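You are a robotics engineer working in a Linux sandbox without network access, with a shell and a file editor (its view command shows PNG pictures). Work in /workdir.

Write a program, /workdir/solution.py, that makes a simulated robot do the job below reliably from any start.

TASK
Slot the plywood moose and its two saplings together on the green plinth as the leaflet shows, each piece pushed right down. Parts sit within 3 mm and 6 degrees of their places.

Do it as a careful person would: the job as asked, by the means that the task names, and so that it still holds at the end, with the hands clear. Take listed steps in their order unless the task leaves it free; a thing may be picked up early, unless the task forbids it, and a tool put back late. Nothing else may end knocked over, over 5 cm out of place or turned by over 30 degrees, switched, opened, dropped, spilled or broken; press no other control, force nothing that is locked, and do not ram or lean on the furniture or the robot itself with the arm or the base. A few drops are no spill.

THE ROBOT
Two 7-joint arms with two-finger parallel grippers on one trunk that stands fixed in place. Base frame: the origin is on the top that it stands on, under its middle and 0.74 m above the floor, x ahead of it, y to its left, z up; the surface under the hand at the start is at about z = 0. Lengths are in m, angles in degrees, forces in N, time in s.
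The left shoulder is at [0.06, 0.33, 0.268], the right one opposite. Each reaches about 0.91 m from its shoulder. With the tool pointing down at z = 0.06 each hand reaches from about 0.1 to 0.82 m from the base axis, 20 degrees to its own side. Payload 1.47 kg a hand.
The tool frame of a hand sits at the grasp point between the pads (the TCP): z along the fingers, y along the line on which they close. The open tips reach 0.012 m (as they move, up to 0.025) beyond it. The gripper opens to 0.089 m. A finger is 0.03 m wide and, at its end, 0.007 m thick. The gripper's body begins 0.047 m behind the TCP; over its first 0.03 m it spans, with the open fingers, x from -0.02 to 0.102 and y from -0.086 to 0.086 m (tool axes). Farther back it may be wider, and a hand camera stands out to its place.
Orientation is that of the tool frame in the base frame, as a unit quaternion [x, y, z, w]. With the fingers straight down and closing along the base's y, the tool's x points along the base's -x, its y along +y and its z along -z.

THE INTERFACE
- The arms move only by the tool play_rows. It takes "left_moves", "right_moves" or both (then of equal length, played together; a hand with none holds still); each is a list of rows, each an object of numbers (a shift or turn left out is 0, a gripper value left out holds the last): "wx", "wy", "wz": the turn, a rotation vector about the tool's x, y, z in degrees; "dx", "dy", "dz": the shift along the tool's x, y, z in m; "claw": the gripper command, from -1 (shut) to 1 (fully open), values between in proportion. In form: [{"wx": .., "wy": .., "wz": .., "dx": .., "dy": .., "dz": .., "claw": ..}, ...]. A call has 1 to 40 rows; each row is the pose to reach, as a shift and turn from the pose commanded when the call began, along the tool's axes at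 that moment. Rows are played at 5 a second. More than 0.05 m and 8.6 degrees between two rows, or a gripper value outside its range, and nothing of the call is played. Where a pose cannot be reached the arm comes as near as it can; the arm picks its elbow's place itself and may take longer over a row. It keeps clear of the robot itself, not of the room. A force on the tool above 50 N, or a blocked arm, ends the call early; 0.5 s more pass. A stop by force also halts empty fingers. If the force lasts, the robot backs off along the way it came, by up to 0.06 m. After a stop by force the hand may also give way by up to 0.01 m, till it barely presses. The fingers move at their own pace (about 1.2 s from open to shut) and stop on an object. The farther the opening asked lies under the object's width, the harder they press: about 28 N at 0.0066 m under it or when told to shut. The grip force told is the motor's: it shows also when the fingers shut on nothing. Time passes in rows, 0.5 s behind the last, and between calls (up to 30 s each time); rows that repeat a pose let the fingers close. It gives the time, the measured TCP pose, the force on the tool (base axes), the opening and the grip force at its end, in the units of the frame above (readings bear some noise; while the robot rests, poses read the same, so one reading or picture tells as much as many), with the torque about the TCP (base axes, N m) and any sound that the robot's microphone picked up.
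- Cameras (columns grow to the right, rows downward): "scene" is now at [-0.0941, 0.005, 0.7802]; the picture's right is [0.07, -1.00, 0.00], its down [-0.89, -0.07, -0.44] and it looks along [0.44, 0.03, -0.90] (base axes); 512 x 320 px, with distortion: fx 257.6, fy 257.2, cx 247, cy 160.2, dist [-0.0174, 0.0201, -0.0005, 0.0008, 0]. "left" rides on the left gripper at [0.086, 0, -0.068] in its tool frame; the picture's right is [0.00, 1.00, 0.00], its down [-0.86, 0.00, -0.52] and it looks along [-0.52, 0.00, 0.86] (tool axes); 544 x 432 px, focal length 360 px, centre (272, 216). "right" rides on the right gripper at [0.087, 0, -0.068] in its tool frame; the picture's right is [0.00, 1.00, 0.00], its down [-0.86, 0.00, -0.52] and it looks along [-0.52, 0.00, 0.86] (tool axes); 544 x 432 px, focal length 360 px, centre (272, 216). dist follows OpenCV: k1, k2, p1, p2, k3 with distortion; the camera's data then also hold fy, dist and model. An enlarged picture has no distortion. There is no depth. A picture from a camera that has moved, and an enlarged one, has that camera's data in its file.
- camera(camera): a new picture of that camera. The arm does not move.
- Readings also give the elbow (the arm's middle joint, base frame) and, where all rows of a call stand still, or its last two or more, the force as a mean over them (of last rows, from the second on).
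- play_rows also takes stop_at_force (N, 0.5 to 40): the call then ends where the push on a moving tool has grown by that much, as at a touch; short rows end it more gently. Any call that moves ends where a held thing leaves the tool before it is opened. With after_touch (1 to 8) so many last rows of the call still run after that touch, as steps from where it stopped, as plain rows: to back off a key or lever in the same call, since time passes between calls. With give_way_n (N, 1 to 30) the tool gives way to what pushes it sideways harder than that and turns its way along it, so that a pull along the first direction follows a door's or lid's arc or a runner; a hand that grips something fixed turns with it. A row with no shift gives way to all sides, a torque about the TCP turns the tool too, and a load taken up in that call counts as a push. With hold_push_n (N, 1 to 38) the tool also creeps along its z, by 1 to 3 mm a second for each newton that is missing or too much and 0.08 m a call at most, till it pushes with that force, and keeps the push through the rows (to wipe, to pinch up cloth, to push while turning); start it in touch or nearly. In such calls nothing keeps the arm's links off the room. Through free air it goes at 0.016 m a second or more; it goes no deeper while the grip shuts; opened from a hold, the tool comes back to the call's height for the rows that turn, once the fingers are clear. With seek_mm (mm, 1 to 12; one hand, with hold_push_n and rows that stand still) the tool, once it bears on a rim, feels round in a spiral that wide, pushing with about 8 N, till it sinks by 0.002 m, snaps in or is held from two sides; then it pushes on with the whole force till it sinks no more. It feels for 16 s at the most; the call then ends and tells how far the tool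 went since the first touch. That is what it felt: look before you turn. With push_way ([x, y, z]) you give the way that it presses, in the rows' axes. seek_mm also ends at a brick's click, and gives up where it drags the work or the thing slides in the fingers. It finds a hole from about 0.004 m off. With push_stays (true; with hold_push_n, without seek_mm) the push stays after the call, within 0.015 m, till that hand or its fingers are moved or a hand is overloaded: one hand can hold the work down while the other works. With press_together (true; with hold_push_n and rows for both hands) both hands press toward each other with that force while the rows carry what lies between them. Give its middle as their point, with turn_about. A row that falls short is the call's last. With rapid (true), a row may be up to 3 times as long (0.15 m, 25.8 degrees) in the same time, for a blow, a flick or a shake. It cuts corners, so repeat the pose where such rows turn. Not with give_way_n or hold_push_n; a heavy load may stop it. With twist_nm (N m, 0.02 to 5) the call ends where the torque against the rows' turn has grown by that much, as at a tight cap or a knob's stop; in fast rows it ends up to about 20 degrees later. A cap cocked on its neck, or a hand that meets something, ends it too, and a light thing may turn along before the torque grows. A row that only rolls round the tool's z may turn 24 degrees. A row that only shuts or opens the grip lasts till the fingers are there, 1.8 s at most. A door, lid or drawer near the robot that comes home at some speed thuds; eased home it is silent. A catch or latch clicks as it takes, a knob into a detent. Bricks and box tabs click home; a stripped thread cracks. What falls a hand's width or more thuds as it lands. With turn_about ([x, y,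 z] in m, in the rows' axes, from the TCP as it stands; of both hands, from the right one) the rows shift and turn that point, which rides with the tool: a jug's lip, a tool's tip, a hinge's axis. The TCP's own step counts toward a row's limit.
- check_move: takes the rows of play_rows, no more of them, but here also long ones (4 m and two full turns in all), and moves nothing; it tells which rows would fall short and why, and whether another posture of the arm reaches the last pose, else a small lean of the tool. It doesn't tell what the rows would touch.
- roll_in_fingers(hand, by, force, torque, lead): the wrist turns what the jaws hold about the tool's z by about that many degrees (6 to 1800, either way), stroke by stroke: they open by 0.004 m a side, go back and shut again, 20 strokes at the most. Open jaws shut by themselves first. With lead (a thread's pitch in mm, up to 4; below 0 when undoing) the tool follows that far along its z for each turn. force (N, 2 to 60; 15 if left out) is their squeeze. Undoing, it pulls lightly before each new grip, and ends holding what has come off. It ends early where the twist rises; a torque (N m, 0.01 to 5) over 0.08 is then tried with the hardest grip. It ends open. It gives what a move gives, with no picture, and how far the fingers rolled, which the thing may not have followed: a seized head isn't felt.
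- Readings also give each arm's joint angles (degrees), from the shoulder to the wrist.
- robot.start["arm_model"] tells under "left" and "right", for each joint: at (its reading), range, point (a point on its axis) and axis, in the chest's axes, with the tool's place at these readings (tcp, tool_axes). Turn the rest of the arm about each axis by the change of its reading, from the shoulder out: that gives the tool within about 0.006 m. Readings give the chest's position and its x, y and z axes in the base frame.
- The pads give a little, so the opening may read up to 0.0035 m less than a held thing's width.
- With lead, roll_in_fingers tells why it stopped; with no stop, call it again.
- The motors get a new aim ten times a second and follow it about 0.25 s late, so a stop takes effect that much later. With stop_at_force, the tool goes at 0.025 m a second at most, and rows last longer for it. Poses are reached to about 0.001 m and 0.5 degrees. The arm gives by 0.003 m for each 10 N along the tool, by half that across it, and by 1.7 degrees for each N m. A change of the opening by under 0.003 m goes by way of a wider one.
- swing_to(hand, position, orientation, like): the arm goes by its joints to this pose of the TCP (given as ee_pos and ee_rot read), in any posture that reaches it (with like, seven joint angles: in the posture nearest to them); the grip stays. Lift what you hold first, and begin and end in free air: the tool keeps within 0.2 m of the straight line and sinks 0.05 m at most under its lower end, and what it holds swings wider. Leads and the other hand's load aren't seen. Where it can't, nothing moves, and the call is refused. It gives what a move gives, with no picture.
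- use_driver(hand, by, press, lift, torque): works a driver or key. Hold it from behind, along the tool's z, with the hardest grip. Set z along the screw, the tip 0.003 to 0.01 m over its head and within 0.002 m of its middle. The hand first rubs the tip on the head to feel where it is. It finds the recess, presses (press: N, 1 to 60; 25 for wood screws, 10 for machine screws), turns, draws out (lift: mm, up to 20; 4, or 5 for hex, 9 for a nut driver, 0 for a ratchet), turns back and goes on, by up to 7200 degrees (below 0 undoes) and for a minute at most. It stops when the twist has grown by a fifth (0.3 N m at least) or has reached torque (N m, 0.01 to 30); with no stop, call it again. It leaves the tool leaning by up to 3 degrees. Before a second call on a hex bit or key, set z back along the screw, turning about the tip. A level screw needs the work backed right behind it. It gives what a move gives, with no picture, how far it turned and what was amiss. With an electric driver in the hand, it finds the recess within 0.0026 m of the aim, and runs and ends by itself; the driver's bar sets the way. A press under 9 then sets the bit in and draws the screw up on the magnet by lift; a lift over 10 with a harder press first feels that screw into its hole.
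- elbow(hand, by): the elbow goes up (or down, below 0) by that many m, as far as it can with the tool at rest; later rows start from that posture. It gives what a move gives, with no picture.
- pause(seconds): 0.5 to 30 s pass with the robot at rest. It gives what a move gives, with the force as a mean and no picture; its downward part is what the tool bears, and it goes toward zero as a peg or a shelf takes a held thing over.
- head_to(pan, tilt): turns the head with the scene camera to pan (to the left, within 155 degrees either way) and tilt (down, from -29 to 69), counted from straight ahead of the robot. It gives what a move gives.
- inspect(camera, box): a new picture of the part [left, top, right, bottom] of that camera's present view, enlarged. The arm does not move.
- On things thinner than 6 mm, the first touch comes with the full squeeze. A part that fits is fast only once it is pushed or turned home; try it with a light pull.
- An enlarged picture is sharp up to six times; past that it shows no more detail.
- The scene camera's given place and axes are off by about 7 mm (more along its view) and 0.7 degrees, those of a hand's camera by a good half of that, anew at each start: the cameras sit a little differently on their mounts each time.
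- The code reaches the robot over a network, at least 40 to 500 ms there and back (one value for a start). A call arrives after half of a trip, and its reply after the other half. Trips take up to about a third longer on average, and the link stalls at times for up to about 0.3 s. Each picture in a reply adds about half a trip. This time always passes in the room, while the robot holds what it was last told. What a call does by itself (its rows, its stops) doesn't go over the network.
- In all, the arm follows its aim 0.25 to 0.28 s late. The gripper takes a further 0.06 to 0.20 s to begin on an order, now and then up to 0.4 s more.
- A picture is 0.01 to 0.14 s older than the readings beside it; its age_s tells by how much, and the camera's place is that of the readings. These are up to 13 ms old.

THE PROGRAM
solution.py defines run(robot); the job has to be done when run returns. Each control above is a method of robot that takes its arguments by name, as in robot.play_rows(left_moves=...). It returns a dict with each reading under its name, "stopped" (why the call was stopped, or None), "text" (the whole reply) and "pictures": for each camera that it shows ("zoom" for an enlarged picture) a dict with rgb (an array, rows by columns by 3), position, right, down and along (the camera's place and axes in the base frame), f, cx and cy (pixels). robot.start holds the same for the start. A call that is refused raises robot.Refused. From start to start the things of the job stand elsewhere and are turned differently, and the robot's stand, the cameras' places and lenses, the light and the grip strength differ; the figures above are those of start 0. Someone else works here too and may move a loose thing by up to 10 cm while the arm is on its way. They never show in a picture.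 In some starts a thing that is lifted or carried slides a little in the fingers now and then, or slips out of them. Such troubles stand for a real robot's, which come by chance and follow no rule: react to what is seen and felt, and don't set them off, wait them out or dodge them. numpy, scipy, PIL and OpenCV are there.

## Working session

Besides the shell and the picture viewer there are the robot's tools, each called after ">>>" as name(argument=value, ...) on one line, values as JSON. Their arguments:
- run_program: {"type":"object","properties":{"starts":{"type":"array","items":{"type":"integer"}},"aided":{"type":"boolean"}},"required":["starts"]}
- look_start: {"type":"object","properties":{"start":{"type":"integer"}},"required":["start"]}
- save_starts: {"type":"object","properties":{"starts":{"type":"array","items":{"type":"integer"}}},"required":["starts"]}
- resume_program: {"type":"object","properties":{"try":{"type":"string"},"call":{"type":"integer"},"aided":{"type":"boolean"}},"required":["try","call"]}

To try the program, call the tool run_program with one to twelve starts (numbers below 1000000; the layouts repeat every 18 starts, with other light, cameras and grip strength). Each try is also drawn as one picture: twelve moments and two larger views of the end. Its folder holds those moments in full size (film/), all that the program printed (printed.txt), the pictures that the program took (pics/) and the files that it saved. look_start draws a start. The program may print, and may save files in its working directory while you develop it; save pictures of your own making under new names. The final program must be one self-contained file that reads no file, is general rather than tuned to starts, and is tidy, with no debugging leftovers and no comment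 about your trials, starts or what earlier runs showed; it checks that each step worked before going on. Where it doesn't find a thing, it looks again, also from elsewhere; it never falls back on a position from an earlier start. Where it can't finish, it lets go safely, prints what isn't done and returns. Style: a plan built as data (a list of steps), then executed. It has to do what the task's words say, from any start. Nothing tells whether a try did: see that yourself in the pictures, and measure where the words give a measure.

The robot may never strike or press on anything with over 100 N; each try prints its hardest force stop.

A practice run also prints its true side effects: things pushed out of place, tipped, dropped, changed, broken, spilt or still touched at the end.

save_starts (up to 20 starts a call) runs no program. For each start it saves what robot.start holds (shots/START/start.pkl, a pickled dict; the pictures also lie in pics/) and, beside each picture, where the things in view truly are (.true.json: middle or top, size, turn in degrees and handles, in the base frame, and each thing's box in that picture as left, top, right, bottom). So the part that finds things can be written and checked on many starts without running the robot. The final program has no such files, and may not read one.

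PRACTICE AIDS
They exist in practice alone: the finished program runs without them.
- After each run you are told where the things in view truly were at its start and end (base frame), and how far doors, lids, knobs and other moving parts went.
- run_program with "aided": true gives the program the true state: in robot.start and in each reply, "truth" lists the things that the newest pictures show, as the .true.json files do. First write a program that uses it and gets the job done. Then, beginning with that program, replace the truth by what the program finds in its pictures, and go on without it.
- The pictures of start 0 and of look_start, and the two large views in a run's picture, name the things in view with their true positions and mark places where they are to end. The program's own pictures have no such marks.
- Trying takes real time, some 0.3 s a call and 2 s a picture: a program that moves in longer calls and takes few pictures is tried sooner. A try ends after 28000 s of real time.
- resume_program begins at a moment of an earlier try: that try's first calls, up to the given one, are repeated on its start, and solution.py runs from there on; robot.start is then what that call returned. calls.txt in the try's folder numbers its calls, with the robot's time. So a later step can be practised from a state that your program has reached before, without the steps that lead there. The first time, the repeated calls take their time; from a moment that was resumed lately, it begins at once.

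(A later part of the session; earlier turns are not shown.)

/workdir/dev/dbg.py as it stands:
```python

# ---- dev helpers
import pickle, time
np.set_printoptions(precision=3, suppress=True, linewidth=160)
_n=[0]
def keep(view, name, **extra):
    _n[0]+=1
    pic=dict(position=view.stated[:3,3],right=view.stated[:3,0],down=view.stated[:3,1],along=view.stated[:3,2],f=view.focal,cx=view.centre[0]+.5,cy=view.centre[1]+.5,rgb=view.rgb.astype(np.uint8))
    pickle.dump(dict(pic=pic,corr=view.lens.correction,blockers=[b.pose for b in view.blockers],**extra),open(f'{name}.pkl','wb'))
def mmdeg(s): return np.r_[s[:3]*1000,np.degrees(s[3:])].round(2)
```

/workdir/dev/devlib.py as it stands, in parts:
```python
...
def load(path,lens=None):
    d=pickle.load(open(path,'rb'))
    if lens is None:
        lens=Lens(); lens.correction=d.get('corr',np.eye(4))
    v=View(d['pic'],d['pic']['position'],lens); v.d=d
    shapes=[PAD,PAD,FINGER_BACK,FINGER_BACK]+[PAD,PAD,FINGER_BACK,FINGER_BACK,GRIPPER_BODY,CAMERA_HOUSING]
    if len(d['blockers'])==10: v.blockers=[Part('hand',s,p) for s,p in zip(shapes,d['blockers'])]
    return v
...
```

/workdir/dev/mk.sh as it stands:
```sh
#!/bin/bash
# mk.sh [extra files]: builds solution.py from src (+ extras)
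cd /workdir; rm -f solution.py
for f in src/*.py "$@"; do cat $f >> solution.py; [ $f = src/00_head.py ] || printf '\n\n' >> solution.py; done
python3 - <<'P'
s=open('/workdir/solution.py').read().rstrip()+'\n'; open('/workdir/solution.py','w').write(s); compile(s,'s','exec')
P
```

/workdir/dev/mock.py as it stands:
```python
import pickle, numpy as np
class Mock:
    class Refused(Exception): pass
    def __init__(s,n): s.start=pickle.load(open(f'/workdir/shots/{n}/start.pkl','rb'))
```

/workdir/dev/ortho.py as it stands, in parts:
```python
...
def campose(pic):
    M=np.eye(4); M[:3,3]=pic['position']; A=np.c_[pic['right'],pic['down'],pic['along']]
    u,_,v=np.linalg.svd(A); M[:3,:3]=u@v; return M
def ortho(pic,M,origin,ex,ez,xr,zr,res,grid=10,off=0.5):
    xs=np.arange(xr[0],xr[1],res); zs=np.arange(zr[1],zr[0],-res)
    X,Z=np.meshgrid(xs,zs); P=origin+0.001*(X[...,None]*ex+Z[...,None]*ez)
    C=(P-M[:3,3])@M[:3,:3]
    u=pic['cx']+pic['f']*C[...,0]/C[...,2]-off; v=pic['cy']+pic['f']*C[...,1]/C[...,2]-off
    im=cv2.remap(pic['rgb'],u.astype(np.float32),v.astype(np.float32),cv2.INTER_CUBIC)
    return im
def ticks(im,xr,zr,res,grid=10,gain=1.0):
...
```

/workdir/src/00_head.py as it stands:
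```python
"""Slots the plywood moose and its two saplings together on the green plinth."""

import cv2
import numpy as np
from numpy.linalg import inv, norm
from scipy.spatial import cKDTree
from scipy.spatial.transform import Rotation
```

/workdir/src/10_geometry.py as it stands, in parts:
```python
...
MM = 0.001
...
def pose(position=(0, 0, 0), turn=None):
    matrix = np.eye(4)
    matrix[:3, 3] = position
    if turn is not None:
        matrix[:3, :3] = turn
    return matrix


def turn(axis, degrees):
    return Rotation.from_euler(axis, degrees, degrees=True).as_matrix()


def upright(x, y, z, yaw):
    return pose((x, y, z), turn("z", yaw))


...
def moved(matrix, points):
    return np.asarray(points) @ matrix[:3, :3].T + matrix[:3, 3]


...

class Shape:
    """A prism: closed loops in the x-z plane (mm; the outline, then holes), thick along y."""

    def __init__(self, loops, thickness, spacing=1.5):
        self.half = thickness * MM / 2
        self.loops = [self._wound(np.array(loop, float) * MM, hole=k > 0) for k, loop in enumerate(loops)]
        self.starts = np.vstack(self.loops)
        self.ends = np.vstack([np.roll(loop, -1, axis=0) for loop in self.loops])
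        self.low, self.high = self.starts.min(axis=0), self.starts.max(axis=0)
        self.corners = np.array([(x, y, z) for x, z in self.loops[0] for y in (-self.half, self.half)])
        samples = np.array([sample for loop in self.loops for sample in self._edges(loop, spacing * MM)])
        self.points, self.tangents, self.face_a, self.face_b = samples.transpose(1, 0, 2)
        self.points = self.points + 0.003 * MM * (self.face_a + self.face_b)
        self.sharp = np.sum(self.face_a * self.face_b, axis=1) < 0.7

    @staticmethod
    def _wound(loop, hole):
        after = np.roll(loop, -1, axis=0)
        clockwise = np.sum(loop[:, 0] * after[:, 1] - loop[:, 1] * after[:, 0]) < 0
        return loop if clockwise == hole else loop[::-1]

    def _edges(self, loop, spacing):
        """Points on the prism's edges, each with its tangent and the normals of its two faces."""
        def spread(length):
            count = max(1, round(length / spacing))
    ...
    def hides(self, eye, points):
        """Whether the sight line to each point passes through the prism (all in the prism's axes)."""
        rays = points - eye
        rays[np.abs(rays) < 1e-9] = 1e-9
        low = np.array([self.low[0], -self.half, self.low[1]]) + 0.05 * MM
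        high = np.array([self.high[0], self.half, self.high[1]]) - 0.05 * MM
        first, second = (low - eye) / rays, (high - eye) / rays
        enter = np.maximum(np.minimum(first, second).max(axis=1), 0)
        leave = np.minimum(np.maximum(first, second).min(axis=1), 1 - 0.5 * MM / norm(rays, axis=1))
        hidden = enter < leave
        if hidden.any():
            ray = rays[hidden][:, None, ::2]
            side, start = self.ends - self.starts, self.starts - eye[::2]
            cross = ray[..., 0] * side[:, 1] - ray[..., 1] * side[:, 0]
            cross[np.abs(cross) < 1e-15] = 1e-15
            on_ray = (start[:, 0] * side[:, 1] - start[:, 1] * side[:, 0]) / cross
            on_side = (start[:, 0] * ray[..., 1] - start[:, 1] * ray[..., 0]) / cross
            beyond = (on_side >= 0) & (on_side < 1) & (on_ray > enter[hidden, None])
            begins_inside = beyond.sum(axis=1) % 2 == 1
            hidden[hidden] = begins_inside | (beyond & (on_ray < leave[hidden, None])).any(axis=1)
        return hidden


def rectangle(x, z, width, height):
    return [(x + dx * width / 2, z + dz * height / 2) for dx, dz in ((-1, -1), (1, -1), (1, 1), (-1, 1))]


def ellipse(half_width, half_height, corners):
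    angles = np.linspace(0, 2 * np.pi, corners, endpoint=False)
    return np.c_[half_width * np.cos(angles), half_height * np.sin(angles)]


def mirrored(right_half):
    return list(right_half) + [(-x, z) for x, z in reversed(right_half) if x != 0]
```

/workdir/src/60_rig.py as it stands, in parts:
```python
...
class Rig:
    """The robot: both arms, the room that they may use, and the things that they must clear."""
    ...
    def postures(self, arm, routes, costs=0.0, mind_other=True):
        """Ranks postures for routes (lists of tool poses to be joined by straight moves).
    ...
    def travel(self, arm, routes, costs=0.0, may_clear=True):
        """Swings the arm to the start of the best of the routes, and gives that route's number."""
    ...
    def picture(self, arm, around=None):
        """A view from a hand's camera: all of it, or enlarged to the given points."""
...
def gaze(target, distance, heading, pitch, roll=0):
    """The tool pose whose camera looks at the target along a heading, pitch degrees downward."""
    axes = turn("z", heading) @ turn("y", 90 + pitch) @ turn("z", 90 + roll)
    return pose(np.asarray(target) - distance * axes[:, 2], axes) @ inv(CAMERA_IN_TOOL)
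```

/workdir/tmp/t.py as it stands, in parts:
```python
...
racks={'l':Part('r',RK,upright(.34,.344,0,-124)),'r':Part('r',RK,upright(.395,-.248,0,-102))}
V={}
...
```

View /workdir/tmp/a.png

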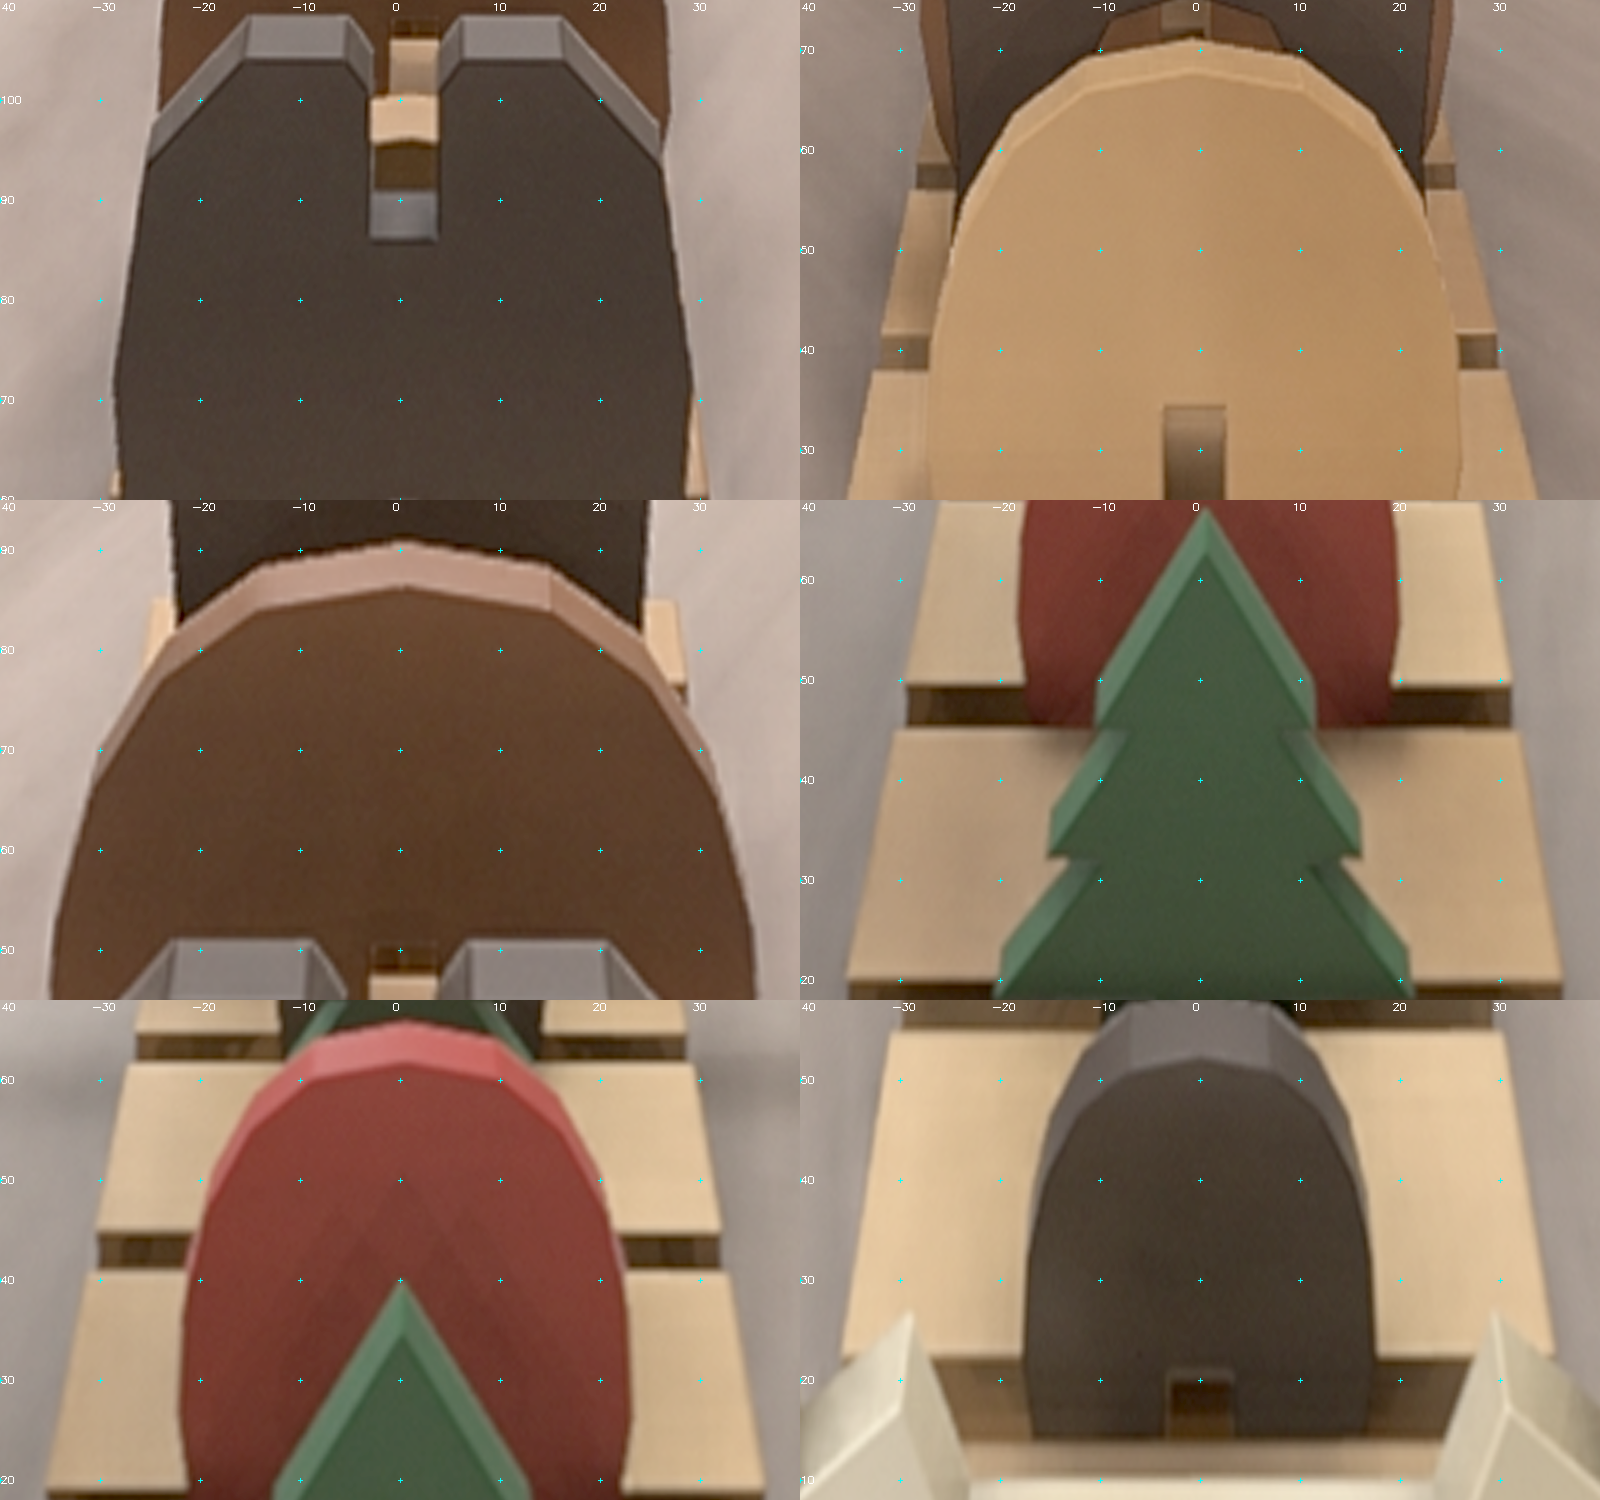

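```bash
cd /workdir; cat > tmp/t2.py <<'E'
exec(open('tmp/t.py').read().split('ims=[]')[0])
v=V['r']['end1']; T=racks['r'].pose@pose((76*MM,0,.012),turn('z',90)); s=np.sign((inv(T)@v.camera)[1,3])
xr,zr=(-82,82),(5,95)
a=ticks(ortho(v.d['pic'],v.camera,moved(T,[0,s*.003,0]),T[:3,0],T[:3,2],xr,zr,0.1),xr,zr,0.1,gain=0.9)
cal12=pickle.load(open('tmp/cal12.pkl','rb')); b=[]
for n,c,h in [('sapling','l',63),('scarf','l',62)]:
    d=pickle.load(open(f'runs/007_start12/{n}_zoom.pkl','rb'))
    M=campose(d['pic'])@cal12[c]; T=d['tool']; s=np.sign((inv(T)@M)[1,3]); o=moved(T,[0,s*0.003,(6+h)*MM])
    xr,zr=(-41,41),(-5,45)
    b.append(ticks(ortho(d['pic'],M,o,T[:3,0],-T[:3,2],xr,zr,0.1),xr,zr,0.1,gain=1.3))
Image.fromarray(np.vstack([a,np.hstack(b)])).save('tmp/a.png')
E
python3 tmp/t2.py
```

```text
0.42985389896145043 [339.666 344.022  -0.585] -123.96837027901505
0.5547078203572048 [ 394.856 -248.587   -0.362] -101.53647154639607
```

View /workdir/tmp/a.png

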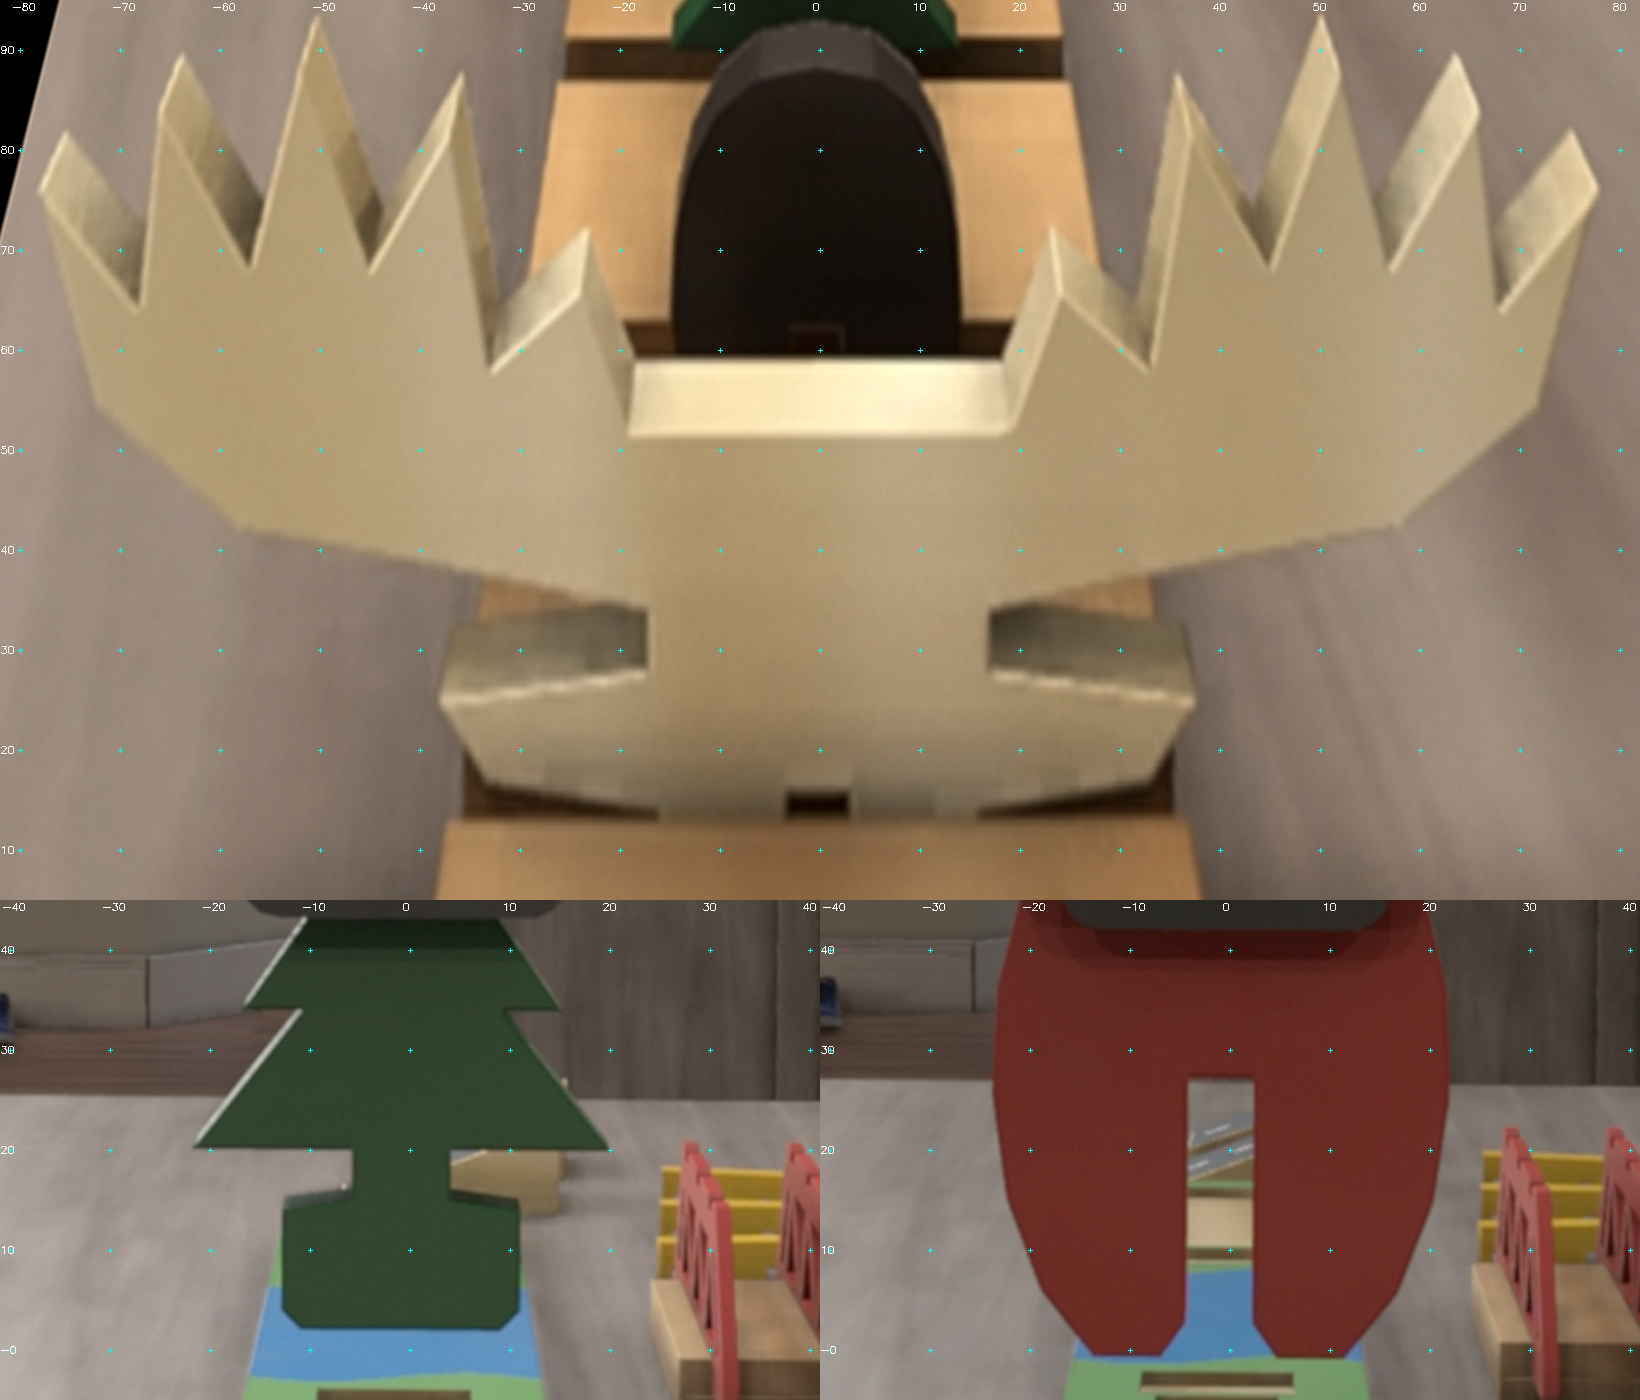

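```bash
cd /workdir; cat > tmp/t3.py <<'E'
import sys,time; sys.path.insert(0,'dev')
from devlib import *
from ortho import *
cal12=pickle.load(open('tmp/cal12.pkl','rb'))
T=upright(.424,.088,.012,-89); ims=[]
for n,xr in [('bodyz0',None),('bodyz1',None),('bodyz2',None),('body',None)]:
    d=pickle.load(open(f'runs/004_start12/{n}.pkl','rb')); pic=d['pic'] if 'pic' in d else d
    M=campose(pic)@cal12['r']; s=np.sign((inv(T)@M)[1,3]); print(n,pic['f'],(inv(T)@M)[:3,3])
    xr,zr=(-140,140),(-5,92)
    ims.append(ortho(pic,M,moved(T,[0,s*.003,0]),T[:3,0],T[:3,2],xr,zr,0.1))
out=ims[3].copy()
for i in ims[:3]:
    m=cv2.erode((i.sum(-1)>0).astype(np.uint8),np.ones((15,15)))>0; out[m]=i[m]
out=ticks(out,xr,zr,.1,gain=1.3)
Image.fromarray(np.vstack([out[:,:1500],np.hstack([out[:,:30],out[:,1330:]])])).save('tmp/a.png')
E
python3 tmp/t3.py
```

```text
bodyz0 1400.9 [-0.001 -0.261  0.227]
bodyz1 1400.9 [-0.001 -0.261  0.227]
bodyz2 1390.6 [-0.001 -0.261  0.227]
body 360.5 [-0.001 -0.261  0.227]
```

View /workdir/tmp/a.png

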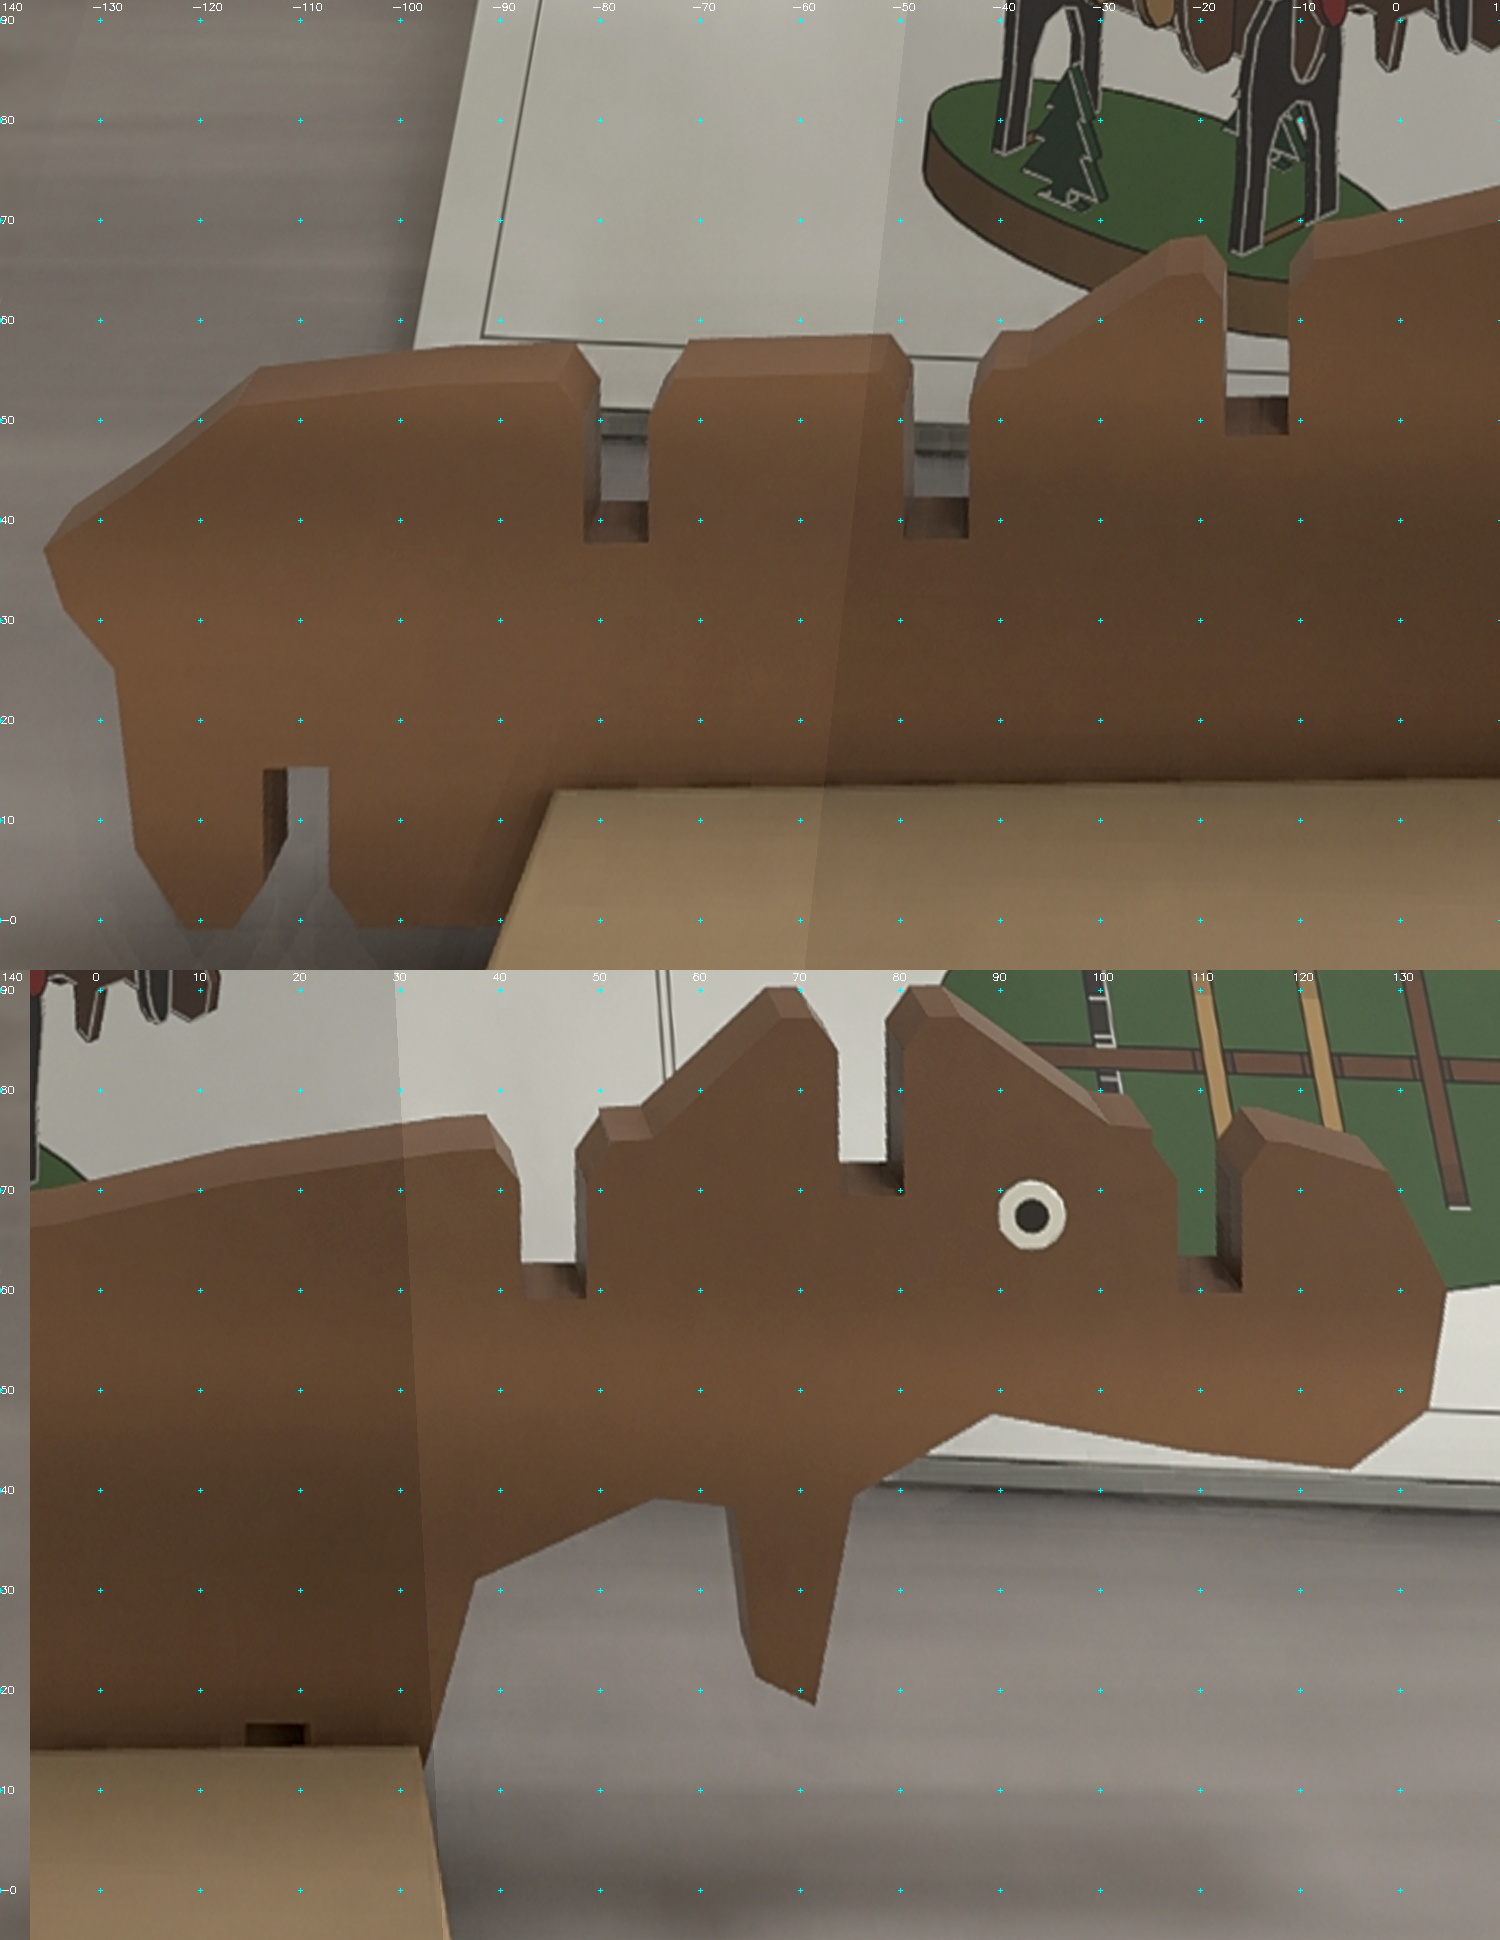

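```bash
cd /workdir; python3 - <<'E'
p='src/10_geometry.py'; s=open(p).read()
old=s[s.index('class Shape:'):s.index('    @staticmethod\n    def _wound')]
new='''class Shape:
    """A prism: closed loops in an x-z plane (mm; the outline, then holes), thick along y, then laid in place."""

    def __init__(self, loops, thickness, colour=None, spacing=1.5, laid=np.eye(4)):
        self.half, self.colour, self.unlaid = thickness * MM / 2, colour, inv(laid)
        self.loops = [self._wound(np.array(loop, float) * MM, hole=k > 0) for k, loop in enumerate(loops)]
        self.starts = np.vstack(self.loops)
        self.ends = np.vstack([np.roll(loop, -1, axis=0) for loop in self.loops])
        self.low, self.high = self.starts.min(axis=0), self.starts.max(axis=0)
        self.corners = moved(laid, [(x, y, z) for x, z in self.loops[0] for y in (-self.half, self.half)])
        samples = np.array([sample for loop in self.loops for sample in self._edges(loop, spacing * MM)])
        points, self.tangents, self.face_a, self.face_b = samples.transpose(1, 0, 2) @ laid[:3, :3].T
        self.points = points + laid[:3, 3] + 0.003 * MM * (self.face_a + self.face_b)
        self.sharp = np.sum(self.face_a * self.face_b, axis=1) < 0.7

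'''
s=s.replace(old,new)
s=s.replace('''        """Whether the sight line to each point passes through the prism (all in the prism's axes)."""
        rays = points - eye
''','''        """Whether the sight line to each point passes through the prism (all in the shape's axes)."""
        eye = moved(self.unlaid, eye)
        rays = moved(self.unlaid, points) - eye
''')
open(p,'w').write(s)
E
cat > src/20_kit.py <<'E'
# ---------------------------------------------------------------- the kit (outlines in mm)

PLY, SLOT = 6.0, 6.6
GREEN, DARK_GREEN, RED, BLACK = (105, 140, 85), (48, 82, 52), (140, 45, 42), (52, 46, 44)
BROWN, TAN, CREAM, BEECH = (110, 72, 48), (175, 135, 85), (200, 188, 150), (180, 140, 95)


def notch(x, mouth, floor):
    """The corners of a slot with a lead-in, from its left lip to its right."""
    throat = mouth + 3.5 * np.sign(floor - mouth)
    side = [(SLOT / 2 + 2.5, mouth), (SLOT / 2, throat), (SLOT / 2, floor)]
    return [(x - dx, z) for dx, z in side] + [(x + dx, z) for dx, z in reversed(side)]


def oval(width, height, slot_depth, colour):
    side = np.array([(0.547, 0), (0.78, 0.107), (0.928, 0.248), (0.997, 0.419), (0.975, 0.595), (0.864, 0.76),
                     (0.678, 0.887), (0.402, 0.972), (0, 1)]) * (width / 2, height)
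    return Shape([mirrored(notch(0, 0, slot_depth)[3:] + side.tolist())], PLY, colour)


def comb(length, width, slots, laid=np.eye(4)):
    cuts = [(x + dx, z) for x in slots for dx, z in ((-3.6, 26), (-3.6, 12), (3.6, 12), (3.6, 26))]
    outline = [(-length / 2, 0), (-length / 2, 26)] + cuts + [(length / 2, 26), (length / 2, 0)]
    return Shape([outline], width, BEECH, spacing=3, laid=laid)


PIECES = {
    "sapling": Shape([mirrored([(10, 0), (12, 2), (12, 12), (5, 13), (5, 18), (21, 18), (10.5, 32), (16, 32),
                                (7, 45), (11, 45), (0, 63)])], PLY, DARK_GREEN),
    "leg": Shape([mirrored([(0, 60), (9, 57), (15, 45), (17, 17), (15, 2), (17, 0), (27, 0), (29, 2), (29, 17),
                            (27, 40), (29, 72), (26, 93), (16, 104)] + notch(0, 104, 86)[:2:-1])], PLY, BLACK),
    "body": Shape([[(-89, 38), (-70, 52), (-50, 54), *notch(-32, 54, 38), *notch(0, 54.5, 38), (9.5, 55.5),
                    (23, 64.5), *notch(32, 65.3, 48), (60, 70), *notch(92, 73.7, 58), (101.5, 74), (114.5, 86),
                    *notch(124, 86, 68), (133, 86), (148, 75), *notch(158, 74, 58), (176, 70), (182, 58), (180, 46),
                    (172, 40), (156, 42), (136, 46), (122, 38), (118, 17), (112, 20), (109.5, 37), (102, 38),
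                    (84, 30), (78, 8), (75, 0), *notch(64, 0, 16)[::-1], *notch(-64, 0, 16)[::-1], (-75, 0),
                    (-80, 8), (-82, 26), (-87, 32)]], PLY, BROWN),
    "belly rib": oval(54, 68, 34, TAN),
    "shoulder rib": oval(72, 86, 50, BROWN),
    "scarf": oval(46, 62, 28, RED),
    "muzzle": oval(36, 52, 20, BLACK),
    "antlers": Shape([mirrored(notch(0, 0, 16)[3:] + [
        (15, 0), (16, 14), (33.5, 17), (38, 25), (17, 28), (17, 34), (58, 42), (72, 54), (78, 76), (68, 64),
        (66, 84), (57, 68), (52, 88), (45, 68), (37, 82), (33, 58), (24, 66), (19, 52)])], PLY, CREAM),
}
PLINTH = Shape([[*ellipse(118, 58, 32)], rectangle(64, 0, SLOT, 58.6), rectangle(-64, 0, SLOT, 58.6),
                rectangle(16, 43, 24.6, SLOT), rectangle(-16, -43, 24.6, SLOT)], 22, GREEN,
               laid=pose((0, 0, 11 * MM), turn("x", -90)))
RACK_SLOTS = (-76, -38, 0, 38, 76)
RACK = comb(190, 74, RACK_SLOTS)
BODY_HOLDER = comb(60, 116, [0], laid=upright(0, 0, 0, 90))
E
cat > dev/e4.py <<'E'
def run(robot):
    rig=Rig(robot)
    L,R=rig.arms['left'],rig.arms['right']
    for arm,y in ((R,-0.2),(L,0.25)):
        t=time.time()
        c=[(h,p) for h in (0,180) for p in (90,80,70)]
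        k=rig.travel(arm,[[gaze((0.3,y,0),0.6,h,p)] for h,p in c],[(90-p)/20 for h,p in c]); print(arm.name,c[k],arm.angles,time.time()-t)
    for arm in (R,L): keep(rig.picture(arm),'s'+arm.name[0])
E
dev/mk.sh dev/dbg.py dev/e4.py; cat > tmp/t.py <<'E'
import sys; sys.path.insert(0,'dev')
from devlib import *
from mock import Mock
rig=Rig(Mock(3))
for n,y in (('right',-.2),('left',.25)):
    c=[(h,p) for h in (0,180) for p in (90,80,70)]
    print([(c[k],a.round()) for k,a in rig.postures(rig.arms[n],[[gaze((0.3,y,0),0.6,h,p)] for h,p in c],[(90-p)/20 for h,p in c])[:3]])
print(gaze((0.3,0,0),.6,0,90))
E
python3 tmp/t.py
```

```text
[((0, 90), array([  35.,    2.,  -20.,   69.,   13.,  139., -157.])), ((0, 90), array([  16.,    2.,    0.,   69.,   13.,  139., -157.])), ((0, 90), array([  54.,    3.,  -40.,   69.,   13.,  139., -158.]))]
[((180, 80), array([-26., -49.,  20., 113.,  19.,  92.,  -6.])), ((180, 70), array([-15., -23.,  20.,  99.,   7.,  92.,   5.])), ((180, 70), array([-53., -34.,  40.,  98.,  24.,  97., -11.]))]
[[-0.856 -0.    -0.517  0.339]
 [ 0.     1.     0.     0.   ]
 [ 0.517  0.    -0.856  0.497]
 [ 0.     0.     0.     1.   ]]
```

```bash
cd /workdir; cat > dev/e4.py <<'E'
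def run(robot):
    rig=Rig(robot)
    L,R=rig.arms['left'],rig.arms['right']
    for arm in (R,L):
        t=time.time()
        c=[(h,y) for h in (0,20,-20) for y in (0.24,0.2,0.16)]
        k=rig.travel(arm,[[gaze((0.3,y*arm.side,0),0.6,h,90)] for h,y in c],[abs(h)/20-10*y for h,y in c]); print(arm.name,c[k],arm.angles,time.time()-t)
    for arm in (R,L): keep(rig.picture(arm),'s'+arm.name[0])
E
dev/mk.sh dev/dbg.py dev/e4.py
```

```text
(no output)
```

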